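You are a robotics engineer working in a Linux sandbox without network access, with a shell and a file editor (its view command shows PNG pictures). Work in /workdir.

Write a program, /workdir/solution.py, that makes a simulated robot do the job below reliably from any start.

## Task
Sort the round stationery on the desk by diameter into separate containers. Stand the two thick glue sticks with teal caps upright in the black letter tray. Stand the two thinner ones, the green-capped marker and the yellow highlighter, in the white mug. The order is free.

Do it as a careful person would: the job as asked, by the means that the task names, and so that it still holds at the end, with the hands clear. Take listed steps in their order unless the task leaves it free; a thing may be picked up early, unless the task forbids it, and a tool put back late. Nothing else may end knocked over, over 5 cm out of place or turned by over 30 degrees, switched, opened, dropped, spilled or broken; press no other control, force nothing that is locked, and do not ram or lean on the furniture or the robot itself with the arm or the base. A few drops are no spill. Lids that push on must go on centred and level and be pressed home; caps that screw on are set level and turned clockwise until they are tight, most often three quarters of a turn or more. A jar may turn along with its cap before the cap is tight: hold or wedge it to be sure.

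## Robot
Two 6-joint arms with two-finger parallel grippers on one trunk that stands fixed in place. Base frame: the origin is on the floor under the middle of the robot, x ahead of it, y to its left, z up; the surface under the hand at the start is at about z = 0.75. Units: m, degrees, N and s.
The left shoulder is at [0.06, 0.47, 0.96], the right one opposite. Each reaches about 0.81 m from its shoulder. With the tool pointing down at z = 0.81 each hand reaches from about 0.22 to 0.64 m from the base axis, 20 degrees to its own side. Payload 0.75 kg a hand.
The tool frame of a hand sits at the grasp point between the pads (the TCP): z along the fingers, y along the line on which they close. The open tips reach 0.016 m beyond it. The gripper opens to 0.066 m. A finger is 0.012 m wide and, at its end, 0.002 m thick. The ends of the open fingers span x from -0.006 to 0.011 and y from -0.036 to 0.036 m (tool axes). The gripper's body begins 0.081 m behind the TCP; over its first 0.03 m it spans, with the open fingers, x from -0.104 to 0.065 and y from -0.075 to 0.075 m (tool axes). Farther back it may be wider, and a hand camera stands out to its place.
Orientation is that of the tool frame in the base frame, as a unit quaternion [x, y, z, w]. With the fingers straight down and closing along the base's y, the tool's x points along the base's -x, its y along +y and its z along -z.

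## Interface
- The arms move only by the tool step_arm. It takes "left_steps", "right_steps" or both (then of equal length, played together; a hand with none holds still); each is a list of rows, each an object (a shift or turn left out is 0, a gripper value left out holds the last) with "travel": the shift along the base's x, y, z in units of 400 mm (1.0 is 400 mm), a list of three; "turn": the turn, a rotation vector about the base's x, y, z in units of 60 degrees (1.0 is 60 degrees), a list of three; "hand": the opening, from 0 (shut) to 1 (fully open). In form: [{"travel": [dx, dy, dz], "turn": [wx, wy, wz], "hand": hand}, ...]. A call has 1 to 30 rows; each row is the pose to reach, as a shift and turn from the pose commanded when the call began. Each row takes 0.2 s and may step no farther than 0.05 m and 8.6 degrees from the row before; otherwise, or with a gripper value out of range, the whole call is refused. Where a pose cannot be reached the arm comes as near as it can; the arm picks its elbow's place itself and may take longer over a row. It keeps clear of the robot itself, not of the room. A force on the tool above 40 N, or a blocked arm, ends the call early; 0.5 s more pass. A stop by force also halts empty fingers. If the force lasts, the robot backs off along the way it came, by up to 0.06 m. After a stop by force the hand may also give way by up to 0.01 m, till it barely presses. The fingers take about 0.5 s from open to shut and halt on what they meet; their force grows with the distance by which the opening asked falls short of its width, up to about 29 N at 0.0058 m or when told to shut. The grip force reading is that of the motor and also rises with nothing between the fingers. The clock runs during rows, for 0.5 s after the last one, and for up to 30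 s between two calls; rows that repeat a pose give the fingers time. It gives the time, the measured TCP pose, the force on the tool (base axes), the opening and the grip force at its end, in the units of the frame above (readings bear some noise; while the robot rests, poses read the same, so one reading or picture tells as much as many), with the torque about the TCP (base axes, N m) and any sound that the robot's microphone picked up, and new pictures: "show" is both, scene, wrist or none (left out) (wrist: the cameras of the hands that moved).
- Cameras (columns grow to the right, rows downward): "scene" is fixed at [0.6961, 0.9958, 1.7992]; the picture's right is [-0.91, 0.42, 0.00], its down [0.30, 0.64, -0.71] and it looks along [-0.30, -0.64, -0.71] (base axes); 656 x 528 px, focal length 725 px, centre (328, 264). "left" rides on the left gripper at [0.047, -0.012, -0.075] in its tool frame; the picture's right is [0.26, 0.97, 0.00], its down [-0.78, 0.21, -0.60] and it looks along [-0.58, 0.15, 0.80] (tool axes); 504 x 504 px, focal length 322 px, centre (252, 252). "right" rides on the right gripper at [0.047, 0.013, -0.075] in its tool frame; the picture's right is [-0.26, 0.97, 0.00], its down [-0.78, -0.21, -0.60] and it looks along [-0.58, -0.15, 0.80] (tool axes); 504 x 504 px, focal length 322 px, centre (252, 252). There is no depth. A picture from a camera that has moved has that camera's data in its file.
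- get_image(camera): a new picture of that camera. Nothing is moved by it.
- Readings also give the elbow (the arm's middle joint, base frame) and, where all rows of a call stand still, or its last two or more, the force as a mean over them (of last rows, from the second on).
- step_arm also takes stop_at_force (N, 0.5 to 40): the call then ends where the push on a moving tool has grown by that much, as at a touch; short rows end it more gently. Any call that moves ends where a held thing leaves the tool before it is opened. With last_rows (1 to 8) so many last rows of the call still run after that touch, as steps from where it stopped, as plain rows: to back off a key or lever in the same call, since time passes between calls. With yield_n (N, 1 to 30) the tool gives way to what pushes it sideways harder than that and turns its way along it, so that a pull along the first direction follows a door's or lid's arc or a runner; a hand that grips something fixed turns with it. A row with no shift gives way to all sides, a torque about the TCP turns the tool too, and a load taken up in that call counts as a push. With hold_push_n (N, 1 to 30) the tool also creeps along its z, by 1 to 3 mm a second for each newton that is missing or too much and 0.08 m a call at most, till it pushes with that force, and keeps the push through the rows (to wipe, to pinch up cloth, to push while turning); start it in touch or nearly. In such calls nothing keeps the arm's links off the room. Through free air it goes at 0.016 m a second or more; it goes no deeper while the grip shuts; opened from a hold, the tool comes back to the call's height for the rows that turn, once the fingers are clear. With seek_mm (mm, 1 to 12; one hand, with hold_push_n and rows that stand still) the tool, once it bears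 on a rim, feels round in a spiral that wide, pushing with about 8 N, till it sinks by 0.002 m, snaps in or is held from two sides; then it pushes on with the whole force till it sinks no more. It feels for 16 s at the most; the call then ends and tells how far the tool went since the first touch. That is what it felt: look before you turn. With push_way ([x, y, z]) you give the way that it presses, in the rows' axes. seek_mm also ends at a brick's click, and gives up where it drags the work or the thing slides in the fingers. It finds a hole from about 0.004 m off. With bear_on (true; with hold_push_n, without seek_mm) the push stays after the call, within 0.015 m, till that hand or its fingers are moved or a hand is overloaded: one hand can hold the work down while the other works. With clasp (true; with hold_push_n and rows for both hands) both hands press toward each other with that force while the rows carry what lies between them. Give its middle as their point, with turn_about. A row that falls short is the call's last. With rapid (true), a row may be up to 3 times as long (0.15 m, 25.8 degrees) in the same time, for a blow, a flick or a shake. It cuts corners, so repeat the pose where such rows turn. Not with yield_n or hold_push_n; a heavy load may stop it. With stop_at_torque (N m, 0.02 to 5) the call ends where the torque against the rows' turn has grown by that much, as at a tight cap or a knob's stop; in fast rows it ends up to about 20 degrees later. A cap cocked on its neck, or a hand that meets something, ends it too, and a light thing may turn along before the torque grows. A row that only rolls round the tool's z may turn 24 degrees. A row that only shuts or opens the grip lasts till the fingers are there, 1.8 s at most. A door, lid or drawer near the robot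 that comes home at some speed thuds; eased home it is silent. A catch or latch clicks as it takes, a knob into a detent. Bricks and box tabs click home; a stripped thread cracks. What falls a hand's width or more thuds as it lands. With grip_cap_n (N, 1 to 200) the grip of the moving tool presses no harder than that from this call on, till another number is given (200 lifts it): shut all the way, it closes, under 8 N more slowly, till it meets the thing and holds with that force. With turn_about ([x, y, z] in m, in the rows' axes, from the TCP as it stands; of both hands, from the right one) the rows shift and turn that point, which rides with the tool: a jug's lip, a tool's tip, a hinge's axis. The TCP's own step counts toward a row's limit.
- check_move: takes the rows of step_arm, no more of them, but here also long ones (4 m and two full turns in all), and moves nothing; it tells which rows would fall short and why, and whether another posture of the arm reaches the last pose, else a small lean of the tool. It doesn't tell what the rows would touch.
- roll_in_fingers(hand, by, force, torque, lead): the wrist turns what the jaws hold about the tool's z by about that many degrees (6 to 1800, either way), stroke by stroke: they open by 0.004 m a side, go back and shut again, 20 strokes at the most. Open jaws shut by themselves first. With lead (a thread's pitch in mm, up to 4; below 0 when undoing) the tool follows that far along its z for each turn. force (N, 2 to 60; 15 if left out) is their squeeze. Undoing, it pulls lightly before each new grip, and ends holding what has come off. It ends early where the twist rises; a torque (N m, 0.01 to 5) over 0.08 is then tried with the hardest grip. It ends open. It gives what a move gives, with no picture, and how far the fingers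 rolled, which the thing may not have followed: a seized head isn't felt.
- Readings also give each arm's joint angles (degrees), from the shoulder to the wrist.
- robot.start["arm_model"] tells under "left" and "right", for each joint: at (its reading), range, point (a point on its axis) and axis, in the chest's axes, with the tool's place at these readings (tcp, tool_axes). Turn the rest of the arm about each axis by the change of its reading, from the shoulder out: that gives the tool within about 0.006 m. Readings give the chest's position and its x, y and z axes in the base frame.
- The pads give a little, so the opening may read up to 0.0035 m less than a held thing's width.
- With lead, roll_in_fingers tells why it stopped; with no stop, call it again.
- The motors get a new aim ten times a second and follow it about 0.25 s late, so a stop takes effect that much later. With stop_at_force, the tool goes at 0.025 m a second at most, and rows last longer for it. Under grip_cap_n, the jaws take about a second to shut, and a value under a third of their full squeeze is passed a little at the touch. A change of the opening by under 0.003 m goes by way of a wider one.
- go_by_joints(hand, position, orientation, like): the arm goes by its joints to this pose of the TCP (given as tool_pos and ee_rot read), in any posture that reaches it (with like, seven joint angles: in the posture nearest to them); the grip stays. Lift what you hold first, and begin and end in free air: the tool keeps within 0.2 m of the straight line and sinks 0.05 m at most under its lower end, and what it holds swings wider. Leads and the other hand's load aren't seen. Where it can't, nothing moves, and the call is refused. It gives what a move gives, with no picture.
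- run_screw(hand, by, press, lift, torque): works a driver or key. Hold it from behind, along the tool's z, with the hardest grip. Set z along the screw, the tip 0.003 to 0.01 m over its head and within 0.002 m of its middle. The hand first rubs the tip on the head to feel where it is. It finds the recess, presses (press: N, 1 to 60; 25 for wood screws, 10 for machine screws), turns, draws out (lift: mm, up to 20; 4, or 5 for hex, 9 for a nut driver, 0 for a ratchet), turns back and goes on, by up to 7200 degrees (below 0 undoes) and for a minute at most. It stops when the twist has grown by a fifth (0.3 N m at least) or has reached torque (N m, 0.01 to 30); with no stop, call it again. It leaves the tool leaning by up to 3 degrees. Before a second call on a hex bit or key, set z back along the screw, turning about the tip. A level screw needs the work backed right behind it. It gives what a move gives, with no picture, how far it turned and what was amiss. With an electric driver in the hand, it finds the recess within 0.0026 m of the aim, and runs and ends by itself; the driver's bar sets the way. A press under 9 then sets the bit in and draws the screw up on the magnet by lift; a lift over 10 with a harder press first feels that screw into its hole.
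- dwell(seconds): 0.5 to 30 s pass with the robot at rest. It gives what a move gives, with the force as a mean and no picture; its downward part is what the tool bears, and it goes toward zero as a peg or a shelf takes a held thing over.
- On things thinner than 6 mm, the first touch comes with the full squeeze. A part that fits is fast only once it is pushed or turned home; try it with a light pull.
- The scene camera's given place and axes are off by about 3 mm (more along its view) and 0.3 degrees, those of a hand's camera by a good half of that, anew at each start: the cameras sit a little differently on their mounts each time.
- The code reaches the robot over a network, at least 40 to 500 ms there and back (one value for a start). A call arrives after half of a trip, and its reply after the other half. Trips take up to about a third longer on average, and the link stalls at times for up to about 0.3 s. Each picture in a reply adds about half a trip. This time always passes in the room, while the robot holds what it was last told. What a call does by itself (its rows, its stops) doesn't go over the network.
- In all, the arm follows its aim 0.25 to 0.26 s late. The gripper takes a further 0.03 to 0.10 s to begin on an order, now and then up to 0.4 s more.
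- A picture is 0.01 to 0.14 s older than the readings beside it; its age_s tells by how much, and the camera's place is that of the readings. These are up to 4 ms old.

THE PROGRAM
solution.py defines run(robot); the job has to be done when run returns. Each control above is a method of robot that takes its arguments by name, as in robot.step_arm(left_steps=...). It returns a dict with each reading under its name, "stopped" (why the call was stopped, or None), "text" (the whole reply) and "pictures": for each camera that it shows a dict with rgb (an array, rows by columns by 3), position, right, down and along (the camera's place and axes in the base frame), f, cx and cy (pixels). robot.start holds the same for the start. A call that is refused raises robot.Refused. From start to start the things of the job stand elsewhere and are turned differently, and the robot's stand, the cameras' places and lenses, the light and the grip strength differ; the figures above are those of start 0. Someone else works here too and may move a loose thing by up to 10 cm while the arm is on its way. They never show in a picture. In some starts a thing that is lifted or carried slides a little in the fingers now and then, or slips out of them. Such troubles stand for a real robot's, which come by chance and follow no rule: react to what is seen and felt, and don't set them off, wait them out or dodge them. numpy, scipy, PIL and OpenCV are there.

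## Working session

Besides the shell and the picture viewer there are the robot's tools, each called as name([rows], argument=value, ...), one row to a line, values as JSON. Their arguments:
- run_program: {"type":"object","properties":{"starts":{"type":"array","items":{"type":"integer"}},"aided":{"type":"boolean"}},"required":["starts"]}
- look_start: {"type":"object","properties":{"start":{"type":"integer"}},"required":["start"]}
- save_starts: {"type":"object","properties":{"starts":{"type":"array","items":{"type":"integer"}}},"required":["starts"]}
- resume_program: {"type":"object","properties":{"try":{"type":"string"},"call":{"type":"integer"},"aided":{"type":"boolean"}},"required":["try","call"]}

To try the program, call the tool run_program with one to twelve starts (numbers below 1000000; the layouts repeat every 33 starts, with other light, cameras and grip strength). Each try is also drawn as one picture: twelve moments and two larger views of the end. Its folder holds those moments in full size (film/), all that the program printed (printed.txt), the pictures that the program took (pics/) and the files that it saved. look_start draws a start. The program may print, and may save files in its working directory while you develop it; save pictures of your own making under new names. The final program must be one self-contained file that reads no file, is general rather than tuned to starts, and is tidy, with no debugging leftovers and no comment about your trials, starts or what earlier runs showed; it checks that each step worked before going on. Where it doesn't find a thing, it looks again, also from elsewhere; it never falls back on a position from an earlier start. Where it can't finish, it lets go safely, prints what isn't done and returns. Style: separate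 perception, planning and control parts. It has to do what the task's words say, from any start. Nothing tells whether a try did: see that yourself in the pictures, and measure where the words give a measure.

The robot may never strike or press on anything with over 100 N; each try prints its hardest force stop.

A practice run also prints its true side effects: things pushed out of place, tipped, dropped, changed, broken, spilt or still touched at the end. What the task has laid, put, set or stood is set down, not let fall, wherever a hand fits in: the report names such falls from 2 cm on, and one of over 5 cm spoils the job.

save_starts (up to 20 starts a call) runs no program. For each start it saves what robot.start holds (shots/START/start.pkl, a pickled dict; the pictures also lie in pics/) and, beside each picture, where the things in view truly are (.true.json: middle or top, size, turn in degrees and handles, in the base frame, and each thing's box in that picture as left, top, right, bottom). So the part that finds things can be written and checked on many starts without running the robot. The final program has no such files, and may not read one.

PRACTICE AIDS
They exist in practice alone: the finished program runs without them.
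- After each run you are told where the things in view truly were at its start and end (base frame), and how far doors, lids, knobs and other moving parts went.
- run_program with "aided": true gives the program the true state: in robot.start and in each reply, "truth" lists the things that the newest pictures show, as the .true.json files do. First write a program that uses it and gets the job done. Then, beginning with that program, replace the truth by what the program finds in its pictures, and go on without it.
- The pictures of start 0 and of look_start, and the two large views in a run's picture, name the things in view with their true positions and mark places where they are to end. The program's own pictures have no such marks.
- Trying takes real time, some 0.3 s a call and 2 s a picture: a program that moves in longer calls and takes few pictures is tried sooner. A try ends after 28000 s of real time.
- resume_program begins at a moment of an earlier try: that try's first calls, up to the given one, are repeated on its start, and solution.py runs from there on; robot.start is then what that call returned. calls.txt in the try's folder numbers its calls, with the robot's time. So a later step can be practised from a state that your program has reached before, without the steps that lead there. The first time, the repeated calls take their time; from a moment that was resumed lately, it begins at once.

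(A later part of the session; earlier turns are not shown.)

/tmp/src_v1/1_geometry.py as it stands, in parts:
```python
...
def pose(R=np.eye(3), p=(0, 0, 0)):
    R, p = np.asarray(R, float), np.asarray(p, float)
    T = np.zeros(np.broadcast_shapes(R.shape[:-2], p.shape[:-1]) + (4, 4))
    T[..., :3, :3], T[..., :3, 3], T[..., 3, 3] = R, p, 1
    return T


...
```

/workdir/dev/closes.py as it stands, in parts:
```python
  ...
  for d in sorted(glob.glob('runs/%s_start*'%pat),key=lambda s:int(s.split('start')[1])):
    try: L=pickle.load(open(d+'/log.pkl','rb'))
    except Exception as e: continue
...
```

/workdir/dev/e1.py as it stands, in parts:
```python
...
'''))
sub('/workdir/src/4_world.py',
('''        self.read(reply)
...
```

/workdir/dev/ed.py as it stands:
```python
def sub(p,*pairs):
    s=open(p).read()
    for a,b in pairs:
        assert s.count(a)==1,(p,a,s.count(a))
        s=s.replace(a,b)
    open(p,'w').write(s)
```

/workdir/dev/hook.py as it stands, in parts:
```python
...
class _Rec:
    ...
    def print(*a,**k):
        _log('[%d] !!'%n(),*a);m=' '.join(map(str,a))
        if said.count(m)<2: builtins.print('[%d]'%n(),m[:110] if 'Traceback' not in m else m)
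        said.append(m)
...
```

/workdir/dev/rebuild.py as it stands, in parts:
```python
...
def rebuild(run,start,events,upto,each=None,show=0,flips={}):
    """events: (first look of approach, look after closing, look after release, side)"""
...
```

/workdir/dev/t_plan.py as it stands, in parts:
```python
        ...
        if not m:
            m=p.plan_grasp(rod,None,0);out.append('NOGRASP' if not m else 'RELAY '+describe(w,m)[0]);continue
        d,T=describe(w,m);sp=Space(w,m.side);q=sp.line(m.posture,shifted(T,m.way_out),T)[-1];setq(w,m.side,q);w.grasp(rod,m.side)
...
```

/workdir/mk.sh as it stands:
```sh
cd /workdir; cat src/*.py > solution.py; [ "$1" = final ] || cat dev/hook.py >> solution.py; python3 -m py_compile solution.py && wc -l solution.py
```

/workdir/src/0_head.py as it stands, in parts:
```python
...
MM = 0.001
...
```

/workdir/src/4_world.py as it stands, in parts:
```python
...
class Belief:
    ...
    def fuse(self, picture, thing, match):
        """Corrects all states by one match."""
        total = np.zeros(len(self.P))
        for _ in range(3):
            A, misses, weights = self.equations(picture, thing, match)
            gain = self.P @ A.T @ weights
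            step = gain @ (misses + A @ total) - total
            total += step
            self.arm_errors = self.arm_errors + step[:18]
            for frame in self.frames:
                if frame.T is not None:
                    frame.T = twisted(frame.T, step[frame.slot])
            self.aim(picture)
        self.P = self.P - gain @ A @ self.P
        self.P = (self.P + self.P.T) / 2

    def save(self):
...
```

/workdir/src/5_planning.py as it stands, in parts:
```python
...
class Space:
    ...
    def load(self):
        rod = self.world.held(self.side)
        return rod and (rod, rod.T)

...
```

```bash
cd /workdir/dev && for i in $(seq 56); do [ $(ls /tmp/rough_*.pkl | wc -l) -ge 36 ] && break; sleep 10; done; ls /tmp/rough_*.pkl | wc -l; cat > /tmp/t11.py <<'E'
import pickle,glob,numpy as np
N={'marker':'marker pen','highlighter':'highlighter','first glue stick':'glue stick','second glue stick':'glue stick'}
for m in (0,1,2):
    R=[];E=[];H=0;F=sorted(glob.glob('/tmp/rough_%d_*.pkl'%m))
    for f in F: r,e,h=pickle.load(open(f,'rb'));R+=r;E+=e;H+=h
    print('mode',m,len(F),'runs, home',H)
    for name,sel in (('round',lambda x:x[2] not in('monitor','letter tray')),('tray',lambda x:x[2]=='letter tray'),('monitor',lambda x:x[2]=='monitor')):
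        a=np.array([x[4:] for x in R if sel(x)]);print('  %-8s n %4d surprise mean %.1f p99 %.0f | shift mean %.2f p95 %.1f p99 %.1f max %.1f'%(name,len(a),a[:,0].mean(),np.percentile(a[:,0],99),a[:,1].mean(),*np.percentile(a[:,1],[95,99,100])))
    z=[];T=[]
    for run,k,th,truth in E:
        for n,(P,hand,wit) in th.items():
            if hand and truth and 'stick' in n and P[1,3]>.2 and P[2,3]<.84:
                c=[P[:3,3]-x['centre'] for x in truth if x['name']==N[n]];c=[d for d in c if np.linalg.norm(d)<.025]
                z+=c
            if n=='letter tray' and truth and P is not None and k>12: T+=[np.linalg.norm(P[:2,3]-x['top'][:2]) for x in truth if x['name']=='tray']
    z=np.array(z)*1000;print('  held stick low over tray n',len(z),'err mean',z.mean(0).round(1),'sd',z.std(0).round(1),'max z',abs(z[:,2]).max().round(1),'| tray err mean %.1f max %.1f'%(np.mean(T)*1000,np.max(T)*1000))
E
python /tmp/t11.py
```

```text
34
mode 0 12 runs, home 12
  round    n  724 surprise mean 4.8 p99 17 | shift mean 0.65 p95 2.1 p99 4.1 max 7.0
  tray     n  147 surprise mean 1.8 p99 16 | shift mean 0.26 p95 0.9 p99 1.4 max 1.6
  monitor  n   64 surprise mean 2.9 p99 25 | shift mean 0.32 p95 1.0 p99 1.8 max 2.5
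  held stick low over tray n 33 err mean [-2.7  0.2  0.1] sd [1.8 4.1 1. ] max z 2.3 | tray err mean 4.0 max 9.6
mode 1 10 runs, home 10
  round    n  583 surprise mean 5.0 p99 26 | shift mean 0.67 p95 2.2 p99 4.5 max 6.0
  tray     n  128 surprise mean 1.6 p99 9 | shift mean 0.25 p95 0.9 p99 1.0 max 1.7
  monitor  n   59 surprise mean 3.6 p99 24 | shift mean 0.00 p95 0.0 p99 0.0 max 0.0
  held stick low over tray n 29 err mean [-2.4  0.6  0.2] sd [2.3 3.6 1. ] max z 2.3 | tray err mean 3.6 max 7.3
mode 2 12 runs, home 12
  round    n  728 surprise mean 4.6 p99 18 | shift mean 0.65 p95 2.1 p99 4.3 max 9.4
  tray     n  148 surprise mean 1.8 p99 14 | shift mean 0.00 p95 0.0 p99 0.0 max 0.0
  monitor  n   71 surprise mean 4.3 p99 33 | shift mean 0.00 p95 0.0 p99 0.0 max 0.0
  held stick low over tray n 33 err mean [-2.5  0.5  0.1] sd [2.2 3.2 1.1] max z 2.4 | tray err mean 3.6 max 8.2
```

```bash
cd /workdir/dev && export OMP_NUM_THREADS=1 && python - <<'E'
from ed import sub
sub('/workdir/src/4_world.py',
('''        """Corrects all states by one match."""
        total = np.zeros(len(self.P))
''','''        """Corrects all states by one match. A thing whose model is rough corrects only its own pose."""
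        total, may_change = np.zeros(len(self.P)), np.full(len(self.P), thing.shape.slack < MM)
        may_change[thing.slot] = True
'''),
('''            gain = self.P @ A.T @ weights
''','''            gain = may_change[:, None] * (self.P @ A.T @ weights)
'''),
('''        self.P = self.P - gain @ A @ self.P
        self.P = (self.P + self.P.T) / 2
''','''        kept = np.eye(len(self.P)) - gain @ A
        self.P = kept @ self.P @ kept.T + gain @ gain.T
'''))
E
python - <<'E'
import pickle,glob,numpy as np
for m in (0,1,2):
    out=[]
    for f in sorted(glob.glob('/tmp/rough_%d_*.pkl'%m)):
        r,e,h=pickle.load(open(f,'rb'));P=np.array([th['monitor'][0][:2,3] for run,k,th,tr in e if k>=10 and th['monitor'][0] is not None])
        key=[x['centre'] for run,k,th,tr in e for x in tr or [] if x['name']=='right monitor power key']
        out.append('%.0f/%s'%(np.linalg.norm(P-P[0],axis=1).max()*1000,'%.0f'%(np.linalg.norm(P-np.add(key[0][:2],[-.04,.002]),axis=1).max()*1000) if key else '-'))
    print('mode',m,'monitor wander/true error mm',' '.join(out))
E
cat > /tmp/t12.py <<'E'
import sys;sys.path.insert(0,'/workdir/dev')
from rebuild import *
rebuild('031_start153',153,[(19,999,999,'left')],38,None,0)
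E
python /tmp/t12.py | cut -c1-50 > /dev/null; sed -i 's/,None,0)/,lambda w,k,r:print(k,w.sticks[0].witnesses,None if w.monitor.T is None else (w.monitor.T[:2,3]\/MM).round()),999)/' /tmp/t12.py; python /tmp/t12.py; cd ..; bash mk.sh; rm -rf old/src_v8; cp -r src old/src_v8
```

```text
mode 0 monitor wander/true error mm 2/3 4/15 3/9 2/5 3/5 2/3 3/- 1/- 3/- 3/- 2/3 1/2
mode 1 monitor wander/true error mm 3/4 4/11 4/9 2/5 2/5 2/3 5/- 2/- 3/- 3/2 1/3
mode 2 monitor wander/true error mm 3/5 5/10 4/8 2/5 3/6 3/4 5/- 2/- 4/- 3/- 2/3 1/2
6 ('scene',) None
12 ('scene', 'left', 'right') None
19 ('scene', 'left', 'right') [ 609. -163.]
23 ('scene', 'right') [ 610. -164.]
26 ('scene', 'left', 'right') [ 610. -163.]
28 ('left',) [ 610. -164.]
32 ('scene', 'right') [ 610. -164.]
34 ('scene', 'right') [ 610. -164.]
36 ('scene', 'left', 'right') [ 610. -164.]
38 ('left',) [ 610. -164.]
1951 solution.py
```

```bash
cd /workdir/dev && export OMP_NUM_THREADS=1; R=$(ls -d ../runs/0{13,14,15,18,25,28}*/log.pkl | sed 's/.*runs\///;s/\/log.pkl//'); (echo $R | tr ' ' '\n' | xargs -P2 -n3 python doubt.py > /tmp/doubt_v8.txt 2>&1 &)
```

```text
(no output)
```

run_program(starts=[160,161,162,163,164,165,166,167,168,185,186,190])

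```text
start 160: the program ran to its end; ended at 291 s after 114 calls; force stops 0; side effects: none; picture: runs/035_start160/film.png
truly, at the start (base frame, m): glue stick middle [0.381, -0.033, 0.798], turned 68.0 degrees; tray top [0.442, 0.285, 0.754], turned 174.0 degrees; glue stick middle [0.425, -0.064, 0.798], turned 163.0 degrees; marker pen middle [0.356, -0.273, 0.759], turned -137.0 degrees; mug middle [0.519, -0.081, 0.797], turned -14.0 degrees; highlighter middle [0.458, -0.451, 0.758], turned 143.0 degrees; right monitor power key middle [0.599, -0.267, 0.866], slid to -0.0 (shut 0.0, open 0.002); right monitor brighter key middle [0.625, -0.268, 0.867], slid to -0.0 (shut 0.0, open 0.002); right monitor dimmer key middle [0.647, -0.269, 0.868], slid to -0.0 (shut 0.0, open 0.002); letter tray middle [0.442, 0.285, 0.782], turned 174.0 degrees
truly, at the end (base frame, m): glue stick middle [0.44, 0.285, 0.802], turned 144.0 degrees; tray top [0.442, 0.285, 0.754], turned 175.0 degrees; glue stick middle [0.467, 0.213, 0.802], turned -167.0 degrees; marker pen middle [0.495, -0.097, 0.824], turned 78.0 degrees; mug middle [0.519, -0.081, 0.797], turned -14.0 degrees; highlighter middle [0.511, -0.067, 0.815], turned 22.0 degrees; right monitor power key middle [0.599, -0.267, 0.866], slid to -0.0 (shut 0.0, open 0.002); right monitor brighter key middle [0.625, -0.268, 0.867], slid to -0.0 (shut 0.0, open 0.002)
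truly, parts that move: right monitor power key slides from 0 (shut) to 2 (open) mm: -0 at the start, -0 to -0 on the way, -0 at the end; right monitor brighter key slides from 0 (shut) to 2 (open) mm: -0 at the start, -0 to -0 on the way, -0 at the end; right monitor dimmer key slides from 0 (shut) to 2 (open) mm: -0 at the start, -0 to -0 on the way, -0 at the end; right monitor screen turns from 0 (shut) to 12 (open) degrees: 1.6 at the start, 1.6 to 1.6 on the way, 1.6 at the end
[32] EASE [3.0, -2.0, 10.0] [4.0, -3.0, -2.0] [-0.1 -0.3  0. ]
[114] Done: the glue sticks stand in the letter tray and the pens in the mug.

start 161: the program ran to its end; ended at 297 s after 109 calls; force stops 0; side effects: none; picture: runs/035_start161/film.png
truly, at the start (base frame, m): glue stick middle [0.473, 0.148, 0.798], turned -143.0 degrees; tray top [0.438, 0.433, 0.754], turned 25.0 degrees; glue stick middle [0.403, 0.093, 0.798], turned 120.0 degrees; marker pen middle [0.336, -0.011, 0.759], turned -21.0 degrees; mug middle [0.392, -0.127, 0.797], turned -95.0 degrees; highlighter middle [0.513, -0.169, 0.758], turned 3.0 degrees; right monitor power key middle [0.599, -0.167, 0.866], slid to -0.0 (shut 0.0, open 0.002); right monitor brighter key middle [0.625, -0.168, 0.867], slid to -0.0 (shut 0.0, open 0.002); right monitor dimmer key middle [0.647, -0.169, 0.868], slid to -0.0 (shut 0.0, open 0.002); letter tray middle [0.438, 0.433, 0.782], turned 25.0 degrees
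truly, at the end (base frame, m): glue stick middle [0.443, 0.432, 0.802], turned -103.0 degrees; tray top [0.438, 0.433, 0.754], turned 25.0 degrees; glue stick middle [0.437, 0.506, 0.802], turned 167.0 degrees; marker pen middle [0.411, -0.113, 0.824], turned 116.0 degrees; mug middle [0.392, -0.127, 0.797], turned -95.0 degrees; highlighter middle [0.393, -0.097, 0.815], turned -113.0 degrees; right monitor power key middle [0.599, -0.167, 0.866], slid to -0.0 (shut 0.0, open 0.002)
truly, parts that move: right monitor power key slides from 0 (shut) to 2 (open) mm: -0 at the start, -0 to -0 on the way, -0 at the end; right monitor brighter key slides from 0 (shut) to 2 (open) mm: -0 at the start, -0 to -0 on the way, -0 at the end; right monitor dimmer key slides from 0 (shut) to 2 (open) mm: -0 at the start, -0 to -0 on the way, -0 at the end; right monitor screen turns from 0 (shut) to 12 (open) degrees: 1.6 at the start, 1.6 to 1.6 on the way, 1.6 at the end; right monitor tilt joint turns from -5 (shut) to 22 (open) degrees: 0 at the start, 0 to 0 on the way, 0 at the end; right monitor height slide slides from 0 (shut) to 100 (open) mm: 46.7 at the start, 46.7 to 46.7 on the way, 46.7 at the end; right mouse right button slides from 0 (shut) to 1 (open) mm: -0 at the start, -0 to -0 on the way, -0 at the end; right mouse left button slides from 0 (shut) to 1 (open) mm: -0 at the start, -0 to -0 on the way, -0 at the end
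[49] SLID -0.2deg [3.4 0.  8.4]
[101] SLID -0.2deg [-1.5  0.   0.2]
[109] Done: the glue sticks stand in the letter tray and the pens in the mug.

start 162: the program ran to its end; ended at 327 s after 112 calls; force stops 0; side effects: none; picture: runs/035_start162/film.png
truly, at the start (base frame, m): glue stick middle [0.345, 0.207, 0.798], turned 44.0 degrees; tray top [0.439, 0.483, 0.754], turned 9.0 degrees; glue stick middle [0.431, 0.159, 0.798], turned 119.0 degrees; marker pen middle [0.442, -0.159, 0.759], turned 107.0 degrees; mug middle [0.493, 0.051, 0.797], turned 83.0 degrees; highlighter middle [0.515, -0.338, 0.758], turned 162.0 degrees; letter tray middle [0.439, 0.483, 0.782], turned 9.0 degrees; right monitor power key middle [0.649, -0.167, 0.866], slid to -0.0 (shut 0.0, open 0.002)
truly, at the end (base frame, m): glue stick middle [0.423, 0.406, 0.802], turned 29.0 degrees; tray top [0.439, 0.483, 0.754], turned 9.0 degrees; glue stick middle [0.443, 0.485, 0.802], turned 128.0 degrees; marker pen middle [0.501, 0.012, 0.824], turned -101.0 degrees; mug middle [0.493, 0.051, 0.797], turned 83.0 degrees; highlighter middle [0.496, 0.046, 0.816], turned 42.0 degrees
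truly, parts that move: right monitor power key slides from 0 (shut) to 2 (open) mm: -0 at the start, -0 to -0 on the way, -0 at the end; right monitor brighter key slides from 0 (shut) to 2 (open) mm: -0 at the start, -0 to -0 on the way, -0 at the end; right monitor dimmer key slides from 0 (shut) to 2 (open) mm: -0 at the start, -0 to -0 on the way, -0 at the end; folder cover turns from 0 (shut) to 180 (open) degrees: 180 at the start, 180 to 180 on the way, 180 at the end; right monitor tilt joint turns from -5 (shut) to 22 (open) degrees: 0 at the start, 0 to 0 on the way, 0 at the end; right monitor screen turns from 0 (shut) to 12 (open) degrees: 1.6 at the start, 1.6 to 1.6 on the way, 1.6 at the end; right monitor height slide slides from 0 (shut) to 100 (open) mm: 46.7 at the start, 46.7 to 46.7 on the way, 46.7 at the end
[26] SLID -0.9deg [ 1.5  0.  11.5]
[32] EASE [2.0, 1.0, 10.0] [-9.0, 1.0, -2.0] [0.2 0.  0.5]
[56] EASE [4.0, 1.0, 12.0] [-10.0, 1.0, -4.0] [-0.2 -0.1  0.8]
[76] SLID -2.9deg [0.6 0.  0.8]
[104] EASE [-14.0, -9.0, 10.0] [0.0, 1.0, 0.0] [ 0.1 -0.1  0. ]
[112] Done: the glue sticks stand in the letter tray and the pens in the mug.

start 163: the program ran to its end; ended at 289 s after 110 calls; force stops 0; side effects: none; picture: runs/035_start163/film.png
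truly, at the start (base frame, m): glue stick middle [0.36, -0.074, 0.798], turned 74.0 degrees; tray top [0.382, 0.337, 0.754], turned 12.0 degrees; glue stick middle [0.476, 0.008, 0.798], turned -177.0 degrees; marker pen middle [0.279, -0.164, 0.759], turned -61.0 degrees; mug middle [0.472, -0.215, 0.797], turned 163.0 degrees; highlighter middle [0.334, -0.312, 0.758], turned -85.0 degrees; letter tray middle [0.382, 0.337, 0.782], turned 12.0 degrees; right monitor cord middle [0.597, -0.441, 0.796]; right monitor tilt joint middle [0.768, -0.277, 1.012], turned to 0.0 degrees (shut -5.0, open 22.0); right monitor screen middle [0.77, -0.248, 1.002], turned to 1.6 degrees (shut 0.0, open 12.0)
truly, at the end (base frame, m): glue stick middle [0.385, 0.339, 0.802], turned -136.0 degrees; tray top [0.382, 0.337, 0.754], turned 12.0 degrees; glue stick middle [0.368, 0.264, 0.802], turned -88.0 degrees; marker pen middle [0.486, -0.236, 0.821], turned -131.0 degrees; mug middle [0.472, -0.215, 0.797], turned 163.0 degrees; highlighter middle [0.47, -0.217, 0.817], turned 146.0 degrees; letter tray middle [0.382, 0.337, 0.782], turned 12.0 degrees
truly, parts that move: right monitor tilt joint turns from -5 (shut) to 22 (open) degrees: 0 at the start, 0 to 0 on the way, 0 at the end; right monitor screen turns from 0 (shut) to 12 (open) degrees: 1.6 at the start, 1.6 to 1.6 on the way, 1.6 at the end; right monitor power key slides from 0 (shut) to 2 (open) mm: -0 at the start, -0 to -0 on the way, -0 at the end; right monitor brighter key slides from 0 (shut) to 2 (open) mm: -0 at the start, -0 to -0 on the way, -0 at the end; right monitor dimmer key slides from 0 (shut) to 2 (open) mm: -0 at the start, -0 to -0 on the way, -0 at the end; right monitor height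 slide slides from 0 (shut) to 100 (open) mm: 46.7 at the start, 46.7 to 46.7 on the way, 46.7 at the end; right mouse right button slides from 0 (shut) to 1 (open) mm: -0 at the start, -0 to -0 on the way, -0 at the end; right mouse wheel turns from 0 (shut) to 360 (open) degrees: 0 at the start, 0 to 0 on the way, 0 at the end
[53] EASE [2.0, -2.0, 10.0] [2.0, -3.0, 0.0] [0.3 0.1 0.1]
[91] EASE [-9.0, -8.0, 12.0] [-4.0, -3.0, 0.0] [ 0.   0.  -0.1]
[110] Done: the glue sticks stand in the letter tray and the pens in the mug.

start 164: the program ran to its end; ended at 272 s after 107 calls; force stops 0; side effects: none; picture: runs/035_start164/film.png
truly, at the start (base frame, m): glue stick middle [0.38, -0.026, 0.798], turned 128.0 degrees; tray top [0.403, 0.373, 0.755], turned 172.0 degrees; glue stick middle [0.303, -0.001, 0.798], turned 175.0 degrees; marker pen middle [0.3, -0.159, 0.759], turned -178.0 degrees; mug middle [0.471, -0.133, 0.797], turned 31.0 degrees; highlighter middle [0.297, -0.339, 0.758], turned 17.0 degrees; letter tray middle [0.403, 0.373, 0.783], turned 172.0 degrees
truly, at the end (base frame, m): glue stick middle [0.405, 0.375, 0.803], turned 143.0 degrees; glue stick middle [0.363, 0.306, 0.803], turned -156.0 degrees; marker pen middle [0.44, -0.147, 0.821], turned -133.0 degrees; mug middle [0.471, -0.133, 0.797], turned 31.0 degrees; highlighter middle [0.471, -0.144, 0.816], turned 22.0 degrees; letter tray middle [0.403, 0.373, 0.783], turned 172.0 degrees
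truly, parts that move: right monitor power key slides from 0 (shut) to 2 (open) mm: -0 at the start, -0 to -0 on the way, -0 at the end; right monitor brighter key slides from 0 (shut) to 2 (open) mm: -0 at the start, -0 to -0 on the way, -0 at the end; right monitor screen turns from 0 (shut) to 12 (open) degrees: 1.6 at the start, 1.6 to 1.6 on the way, 1.6 at the end; right monitor dimmer key slides from 0 (shut) to 2 (open) mm: -0 at the start, -0 to -0 on the way, -0 at the end; folder cover turns from 0 (shut) to 180 (open) degrees: 180 at the start, 180 to 180 on the way, 180 at the end; right monitor tilt joint turns from -5 (shut) to 22 (open) degrees: 0 at the start, 0 to 0 on the way, 0 at the end; right monitor height slide slides from 0 (shut) to 100 (open) mm: 46.7 at the start, 46.7 to 46.7 on the way, 46.7 at the end; right mouse left button slides from 0 (shut) to 1 (open) mm: -0 at the start, -0 to -0 on the way, -0 at the end
[107] Done: the glue sticks stand in the letter tray and the pens in the mug.

start 165: the program ran to its end; ended at 324 s after 119 calls; force stops 0; side effects: none; picture: runs/035_start165/film.png
truly, at the start (base frame, m): glue stick middle [0.403, 0.006, 0.798], turned 180.0 degrees; tray top [0.374, 0.379, 0.754], turned -174.0 degrees; glue stick middle [0.366, 0.093, 0.798], turned 148.0 degrees; marker pen middle [0.257, 0.022, 0.759], turned 66.0 degrees; mug middle [0.401, -0.105, 0.797], turned -139.0 degrees; highlighter middle [0.453, -0.271, 0.758], turned -112.0 degrees; letter tray middle [0.374, 0.379, 0.782], turned -174.0 degrees; right monitor power key middle [0.549, -0.217, 0.866], slid to -0.0 (shut 0.0, open 0.002); right monitor brighter key middle [0.575, -0.218, 0.867], slid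 to -0.0 (shut 0.0, open 0.002)
truly, at the end (base frame, m): glue stick middle [0.373, 0.38, 0.802], turned -89.0 degrees; glue stick middle [0.41, 0.313, 0.802], turned -122.0 degrees; marker pen middle [0.408, -0.11, 0.823], turned -70.0 degrees; mug middle [0.401, -0.105, 0.797], turned -139.0 degrees; highlighter middle [0.424, -0.102, 0.815], turned -69.0 degrees; letter tray middle [0.374, 0.379, 0.782], turned -174.0 degrees
truly, parts that move: right monitor power key slides from 0 (shut) to 2 (open) mm: -0 at the start, -0 to -0 on the way, -0 at the end; right monitor brighter key slides from 0 (shut) to 2 (open) mm: -0 at the start, -0 to -0 on the way, -0 at the end; right monitor dimmer key slides from 0 (shut) to 2 (open) mm: -0 at the start, -0 to -0 on the way, -0 at the end; right monitor screen turns from 0 (shut) to 12 (open) degrees: 1.6 at the start, 1.6 to 1.6 on the way, 1.6 at the end; right monitor tilt joint turns from -5 (shut) to 22 (open) degrees: 0 at the start, 0 to 0 on the way, 0 at the end; right mouse left button slides from 0 (shut) to 1 (open) mm: -0 at the start, -0 to -0 on the way, -0 at the end; right mouse right button slides from 0 (shut) to 1 (open) mm: -0 at the start, -0 to -0 on the way, -0 at the end
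[32] EASE [-1.0, 0.0, 14.0] [6.0, -4.0, 0.0] [ 0.6 -0.2  0.1]
[59] EASE [8.0, -6.0, 14.0] [5.0, -2.0, -1.0] [ 0.  -0.2  0. ]
[119] Done: the glue sticks stand in the letter tray and the pens in the mug.

start 166: the program ran to its end; ended at 278 s after 110 calls; force stops 0; side effects: none; picture: runs/035_start166/film.png
truly, at the start (base frame, m): glue stick middle [0.44, -0.004, 0.798], turned 167.0 degrees; tray top [0.417, 0.328, 0.754], turned -90.0 degrees; glue stick middle [0.42, 0.078, 0.798], turned -20.0 degrees; marker pen middle [0.325, -0.175, 0.759], turned 83.0 degrees; mug middle [0.493, -0.11, 0.797], turned 132.0 degrees; highlighter middle [0.508, -0.303, 0.758], turned 84.0 degrees; right monitor power key middle [0.599, -0.217, 0.866], slid to -0.0 (shut 0.0, open 0.002); right monitor brighter key middle [0.625, -0.218, 0.867], slid to -0.0 (shut 0.0, open 0.002); letter tray middle [0.417, 0.328, 0.782], turned -90.0 degrees; right monitor dimmer key middle [0.647, -0.219, 0.868], slid to -0.0 (shut 0.0, open 0.002)
truly, at the end (base frame, m): glue stick middle [0.418, 0.327, 0.802], turned 137.0 degrees; tray top [0.417, 0.328, 0.754], turned -90.0 degrees; glue stick middle [0.489, 0.357, 0.802], turned -65.0 degrees; marker pen middle [0.484, -0.13, 0.824], turned 172.0 degrees; mug middle [0.493, -0.11, 0.797], turned 133.0 degrees; highlighter middle [0.521, -0.124, 0.816], turned 153.0 degrees; right monitor power key middle [0.599, -0.217, 0.866], slid to -0.0 (shut 0.0, open 0.002); letter tray middle [0.417, 0.328, 0.782], turned -90.0 degrees
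truly, parts that move: right monitor power key slides from 0 (shut) to 2 (open) mm: -0 at the start, -0 to -0 on the way, -0 at the end; right monitor brighter key slides from 0 (shut) to 2 (open) mm: -0 at the start, -0 to -0 on the way, -0 at the end; right monitor dimmer key slides from 0 (shut) to 2 (open) mm: -0 at the start, -0 to -0 on the way, -0 at the end; right monitor screen turns from 0 (shut) to 12 (open) degrees: 1.6 at the start, 1.6 to 1.6 on the way, 1.6 at the end; right monitor tilt joint turns from -5 (shut) to 22 (open) degrees: 0 at the start, 0 to 0 on the way, 0 at the end; right mouse left button slides from 0 (shut) to 1 (open) mm: -0 at the start, -0 to -0 on the way, -0 at the end; right mouse right button slides from 0 (shut) to 1 (open) mm: -0 at the start, -0 to -0 on the way, -0 at the end
[64] EASE [-16.0, -4.0, 11.0] [-7.0, -0.0, -1.0] [ 0.7 -0.4  0.3]
[91] EASE [-0.0, 2.0, 10.0] [2.0, 0.0, 0.0] [-0.2  0.1  0.1]
[110] Done: the glue sticks stand in the letter tray and the pens in the mug.

start 167: the program ran to its end; ended at 275 s after 111 calls; force stops 0; side effects: none; picture: runs/035_start167/film.png
truly, at the start (base frame, m): glue stick middle [0.3, 0.028, 0.798], turned -166.0 degrees; tray top [0.344, 0.312, 0.754], turned -9.0 degrees; glue stick middle [0.41, 0.002, 0.798], turned -115.0 degrees; marker pen middle [0.251, -0.028, 0.759], turned 99.0 degrees; mug middle [0.302, -0.177, 0.797], turned -100.0 degrees; highlighter middle [0.249, -0.342, 0.758], turned -106.0 degrees; right monitor power key middle [0.549, -0.217, 0.866], slid to -0.0 (shut 0.0, open 0.002); right monitor brighter key middle [0.575, -0.218, 0.867], slid to -0.0 (shut 0.0, open 0.002); right monitor dimmer key middle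 [0.597, -0.219, 0.868], slid to -0.0 (shut 0.0, open 0.002); letter tray middle [0.344, 0.312, 0.782], turned -9.0 degrees
truly, at the end (base frame, m): glue stick middle [0.346, 0.313, 0.802], turned -136.0 degrees; tray top [0.344, 0.312, 0.754], turned -9.0 degrees; glue stick middle [0.367, 0.236, 0.802], turned 5.0 degrees; marker pen middle [0.315, -0.144, 0.823], turned 5.0 degrees; mug middle [0.302, -0.177, 0.797], turned -100.0 degrees; highlighter middle [0.317, -0.16, 0.815], turned 11.0 degrees; right monitor power key middle [0.549, -0.217, 0.866], slid to -0.0 (shut 0.0, open 0.002); right monitor brighter key middle [0.575, -0.218, 0.867], slid to -0.0 (shut 0.0, open 0.002); letter tray middle [0.344, 0.312, 0.782], turned -9.0 degrees; right monitor dimmer key middle [0.597, -0.219, 0.868], slid to -0.0 (shut 0.0, open 0.002)
truly, parts that move: right monitor power key slides from 0 (shut) to 2 (open) mm: -0 at the start, -0 to -0 on the way, -0 at the end; right monitor brighter key slides from 0 (shut) to 2 (open) mm: -0 at the start, -0 to -0 on the way, -0 at the end; right monitor dimmer key slides from 0 (shut) to 2 (open) mm: -0 at the start, -0 to -0 on the way, -0 at the end; right monitor screen turns from 0 (shut) to 12 (open) degrees: 1.6 at the start, 1.6 to 1.6 on the way, 1.6 at the end
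[31] EASE [1.0, -1.0, 15.0] [2.0, -2.0, 1.0] [ 0.2 -0.1  0. ]
[65] EASE [5.0, -7.0, 26.0] [-1.0, -3.0, 4.0] [ 0.  -0.1  0.3]
[111] Done: the glue sticks stand in the letter tray and the pens in the mug.

start 168: the program ran to its end; ended at 277 s after 110 calls; force stops 0; side effects: none; picture: runs/035_start168/film.png
truly, at the start (base frame, m): glue stick middle [0.38, 0.075, 0.798], turned 164.0 degrees; tray top [0.409, 0.42, 0.754], turned 95.0 degrees; glue stick middle [0.451, -0.015, 0.798], turned 43.0 degrees; marker pen middle [0.336, -0.073, 0.759], turned 144.0 degrees; mug middle [0.503, -0.163, 0.797], turned -148.0 degrees; highlighter middle [0.478, -0.375, 0.758], turned 86.0 degrees; letter tray middle [0.409, 0.42, 0.782], turned 95.0 degrees
truly, at the end (base frame, m): glue stick middle [0.482, 0.396, 0.802], turned -91.0 degrees; tray top [0.409, 0.42, 0.754], turned 95.0 degrees; glue stick middle [0.409, 0.42, 0.802], turned 151.0 degrees; marker pen middle [0.511, -0.138, 0.822], turned 132.0 degrees; mug middle [0.503, -0.161, 0.797], turned -146.0 degrees; highlighter middle [0.529, -0.154, 0.813], turned 51.0 degrees; letter tray middle [0.409, 0.42, 0.782], turned 95.0 degrees
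truly, parts that move: right monitor dimmer key slides from 0 (shut) to 2 (open) mm: -0 at the start, -0 to -0 on the way, -0 at the end; right monitor screen turns from 0 (shut) to 12 (open) degrees: 1.6 at the start, 1.6 to 1.6 on the way, 1.6 at the end; folder cover turns from 0 (shut) to 180 (open) degrees: 180 at the start, 180 to 180 on the way, 180 at the end; right monitor tilt joint turns from -5 (shut) to 22 (open) degrees: 0 at the start, 0 to 0 on the way, 0 at the end; right monitor height slide slides from 0 (shut) to 100 (open) mm: 46.7 at the start, 46.7 to 46.7 on the way, 46.7 at the end; right mouse left button slides from 0 (shut) to 1 (open) mm: -0 at the start, -0 to -0 on the way, -0 at the end; right mouse right button slides from 0 (shut) to 1 (open) mm: -0 at the start, -0 to -0 on the way, -0 at the end; right monitor power key slides from 0 (shut) to 2 (open) mm: -0 at the start, -0 to -0 on the way, -0 at the end
[23] SLID -0.2deg [ 7.3  0.  12.6]
[29] EASE [2.0, -2.0, 13.0] [-1.0, -1.0, -2.0] [ 0.2 -0.1  0.1]
[110] Done: the glue sticks stand in the letter tray and the pens in the mug.

start 185: the program ran to its end; ended at 292 s after 106 calls; force stops 0; side effects: none; picture: runs/035_start185/film.png
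truly, at the start (base frame, m): glue stick middle [0.395, 0.133, 0.798], turned 157.0 degrees; tray top [0.459, 0.478, 0.754], turned -4.0 degrees; glue stick middle [0.552, 0.208, 0.798], turned 85.0 degrees; marker pen middle [0.389, -0.091, 0.759], turned 148.0 degrees; mug middle [0.425, 0.034, 0.797], turned 108.0 degrees; highlighter middle [0.475, -0.226, 0.758], turned 21.0 degrees
truly, at the end (base frame, m): glue stick middle [0.486, 0.405, 0.802], turned -173.0 degrees; tray top [0.459, 0.478, 0.754], turned -4.0 degrees; glue stick middle [0.46, 0.476, 0.802], turned 160.0 degrees; marker pen middle [0.44, 0.0, 0.823], turned -84.0 degrees; mug middle [0.425, 0.034, 0.797], turned 108.0 degrees; highlighter middle [0.429, 0.033, 0.816], turned -118.0 degrees
truly, parts that move: folder cover turns from 0 (shut) to 180 (open) degrees: 180 at the start, 180 to 180 on the way, 180 at the end; right monitor power key slides from 0 (shut) to 2 (open) mm: -0 at the start, -0 to -0 on the way, -0 at the end; right monitor brighter key slides from 0 (shut) to 2 (open) mm: -0 at the start, -0 to -0 on the way, -0 at the end; right monitor screen turns from 0 (shut) to 12 (open) degrees: 1.6 at the start, 1.6 to 1.6 on the way, 1.6 at the end
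[106] Done: the glue sticks stand in the letter tray and the pens in the mug.

start 186: the program ran to its end; ended at 283 s after 109 calls; force stops 0; side effects: none; picture: runs/035_start186/film.png
truly, at the start (base frame, m): glue stick middle [0.354, 0.019, 0.798], turned 103.0 degrees; tray top [0.47, 0.38, 0.754], turned 149.0 degrees; glue stick middle [0.587, -0.014, 0.798], turned 151.0 degrees; marker pen middle [0.387, -0.084, 0.759], turned 159.0 degrees; mug middle [0.551, -0.149, 0.797], turned 83.0 degrees; highlighter middle [0.47, -0.287, 0.758], turned 83.0 degrees; letter tray middle [0.47, 0.38, 0.782], turned 149.0 degrees; right monitor power key middle [0.649, -0.167, 0.866], slid to -0.0 (shut 0.0, open 0.002); right monitor brighter key middle [0.675, -0.168, 0.867], slid to -0.0 (shut 0.0, open 0.002)
truly, at the end (base frame, m): glue stick middle [0.458, 0.307, 0.802], turned 156.0 degrees; tray top [0.47, 0.38, 0.754], turned 149.0 degrees; glue stick middle [0.469, 0.388, 0.802], turned -134.0 degrees; marker pen middle [0.534, -0.151, 0.824], turned 161.0 degrees; mug middle [0.551, -0.149, 0.797], turned 83.0 degrees; highlighter middle [0.561, -0.162, 0.815], turned -139.0 degrees
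truly, parts that move: right monitor power key slides from 0 (shut) to 2 (open) mm: -0 at the start, -0 to -0 on the way, -0 at the end; right monitor brighter key slides from 0 (shut) to 2 (open) mm: -0 at the start, -0 to -0 on the way, -0 at the end; right monitor dimmer key slides from 0 (shut) to 2 (open) mm: -0 at the start, -0 to -0 on the way, -0 at the end; right monitor screen turns from 0 (shut) to 12 (open) degrees: 1.6 at the start, 1.6 to 1.6 on the way, 1.6 at the end; right monitor tilt joint turns from -5 (shut) to 22 (open) degrees: 0 at the start, 0 to 0 on the way, 0 at the end; right monitor height slide slides from 0 (shut) to 100 (open) mm: 46.7 at the start, 46.7 to 46.7 on the way, 46.7 at the end; right mouse left button slides from 0 (shut) to 1 (open) mm: -0 at the start, -0 to -0 on the way, -0 at the end; right mouse right button slides from 0 (shut) to 1 (open) mm: -0 at the start, -0 to -0 on the way, -0 at the end
[109] Done: the glue sticks stand in the letter tray and the pens in the mug.

start 190: the program ran to its end; ended at 305 s after 120 calls; force stops 0; side effects: none; picture: runs/035_start190/film.png
truly, at the start (base frame, m): glue stick middle [0.44, -0.026, 0.798], turned 22.0 degrees; tray top [0.451, 0.358, 0.754], turned 175.0 degrees; glue stick middle [0.529, 0.083, 0.798], turned -169.0 degrees; marker pen middle [0.396, -0.157, 0.759], turned -163.0 degrees; mug middle [0.551, -0.091, 0.797], turned -143.0 degrees; highlighter middle [0.536, -0.338, 0.758], turned 148.0 degrees; letter tray middle [0.451, 0.358, 0.782], turned 175.0 degrees
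truly, at the end (base frame, m): glue stick middle [0.429, 0.429, 0.802], turned 14.0 degrees; tray top [0.451, 0.358, 0.754], turned 175.0 degrees; glue stick middle [0.453, 0.355, 0.802], turned -94.0 degrees; marker pen middle [0.579, -0.09, 0.822], turned 6.0 degrees; mug middle [0.551, -0.091, 0.797], turned -143.0 degrees; highlighter middle [0.582, -0.072, 0.818], turned 11.0 degrees
truly, parts that move: right monitor dimmer key slides from 0 (shut) to 2 (open) mm: -0 at the start, -0 to -0 on the way, -0 at the end; right monitor screen turns from 0 (shut) to 12 (open) degrees: 1.6 at the start, 1.6 to 1.6 on the way, 1.6 at the end; right monitor power key slides from 0 (shut) to 2 (open) mm: -0 at the start, -0 to -0 on the way, -0 at the end; right monitor brighter key slides from 0 (shut) to 2 (open) mm: -0 at the start, -0 to -0 on the way, -0 at the end; right monitor tilt joint turns from -5 (shut) to 22 (open) degrees: 0 at the start, 0 to 0 on the way, 0 at the end; right mouse left button slides from 0 (shut) to 1 (open) mm: -0 at the start, -0 to -0 on the way, -0 at the end; right mouse right button slides from 0 (shut) to 1 (open) mm: -0 at the start, -0 to -0 on the way, -0 at the end
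[23] SLID -0.8deg [2.  0.  2.9]
[29] SLID -0.7deg [1.9 0.  2.3]
[32] EASE [1.0, -2.0, 12.0] [-1.0, -1.0, -1.0] [0.2 0.  0.5]
[120] Done: the glue sticks stand in the letter tray and the pens in the mug.
```

```bash
cd /workdir; ls; ls old; wc -l /tmp/doubt_v8.txt /tmp/doubt_after.txt; diff <(sort /tmp/doubt_v8.txt | sed 's/ [0-9]*s / /') <(sort /tmp/doubt_after.txt | sed 's/ [0-9]*s / /'); pgrep -af python
```

```text
__pycache__
dev
mk.sh
old
pics
runs
shots
solution.py
src
start0
solution_final_017.py
solution_final_026.py
solution_final_031.py
src_v1
src_v2
src_v3
src_v4
src_v5
src_v6
src_v7
src_v8
  14 /tmp/doubt_v8.txt
  38 /tmp/doubt_after.txt
  52 total
11c11
< 013_start8 home [36] lost marker
---
> 013_start8 home [36] lost marker; [105] jump marker 30 s
14c14,38
< 014_start19 home [66] jump highlighter 51 rs; [113] jump marker 97 s; [116] jump marker 93 sr
---
> 014_start17 home 
> 014_start18 home [23] lost marker; [38] lost marker
> 014_start19 home [66] jump highlighter 50 rs
> 014_start20 home [66] jump highlighter 74 lrs
> 014_start21 home [83] lost highlighter
> 014_start22 home 
> 014_start23 home [5] jump second glue stick 98 lrs
> 014_start24 home [53] lost first glue stick
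> 014_start25 home [91] jump marker 61 lrs
> 014_start26 home 
> 014_start39 home 
> 015_start27 home [26] lost marker; [26] jump first glue stick 192 s; [30] jump first glue stick 66 sr; [73] lost first glue stick; [87] jump highlighter 87 srl; [131] jump marker 156 rs; [155] lost highlighter
> 015_start28 home [20] lost second glue stick; [28] jump first glue stick 173 s; [76] jump second glue stick 175 s; [109] lost highlighter
> 015_start29 home [46] jump second glue stick 129 slr; [85] jump highlighter 130 lrs
> 015_start30 home [29] jump first glue stick 192 ls; [122] jump marker 150 lrs
> 015_start31 home [55] jump second glue stick 184 sr; [100] jump highlighter 136 rs; [106] jump highlighter 68 rs
> 015_start32 home [5] jump first glue stick 81 srl; [5] jump second glue stick 128 s; [26] jump first glue stick 174 s; [109] jump marker 73 lrs; [125] jump marker 153 lrs
> 018_start101 home 
> 018_start106 home [115] jump marker 51 ls
> 025_start101 home [84] jump marker 369 rs; [88] lost highlighter
> 025_start106 home 
> 025_start23 home [5] jump second glue stick 98 lrs; [87] lost marker; [90] jump highlighter 82 sl
> 025_start5 home [62] lost highlighter
> 028_start113 home [124] lost highlighter
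> 028_start124 home 
8479 xargs -P2 -n3 python doubt.py
```

```bash
cd /workdir; cat mk.sh; bash mk.sh final && md5sum solution.py && wc -l solution.py && awk 'length>120' solution.py | wc -l; cp solution.py old/solution_final_036.py; grep -n -i -E "truth|open\(|pickle|debug|hook|trial|start [0-9]|TODO" solution.py; cat /tmp/doubt_v8.txt
```

```text
cd /workdir; cat src/*.py > solution.py; [ "$1" = final ] || cat dev/hook.py >> solution.py; python3 -m py_compile solution.py && wc -l solution.py
1864 solution.py
2c04f9143f75f2c3eb7ce662a7af1aec  solution.py
1864 solution.py
0
1238:        def is_open(a, b):
1241:        if is_open(start, goal):
1256:                if edge not in proven and not is_open(*nodes[list(edge)]):
013_start12 61s home 
013_start0 108s home 
013_start13 68s home 
013_start10 55s home 
013_start14 61s home 
013_start11 43s home [55] jump highlighter 81 lrs
013_start15 45s home 
013_start6 39s home 
013_start4 45s home [57] jump highlighter 83 lrs
013_start8 63s home [36] lost marker
013_start5 66s home 
013_start9 64s home 
014_start16 37s home 
014_start19 37s home [66] jump highlighter 51 rs; [113] jump marker 97 s; [116] jump marker 93 sr
```

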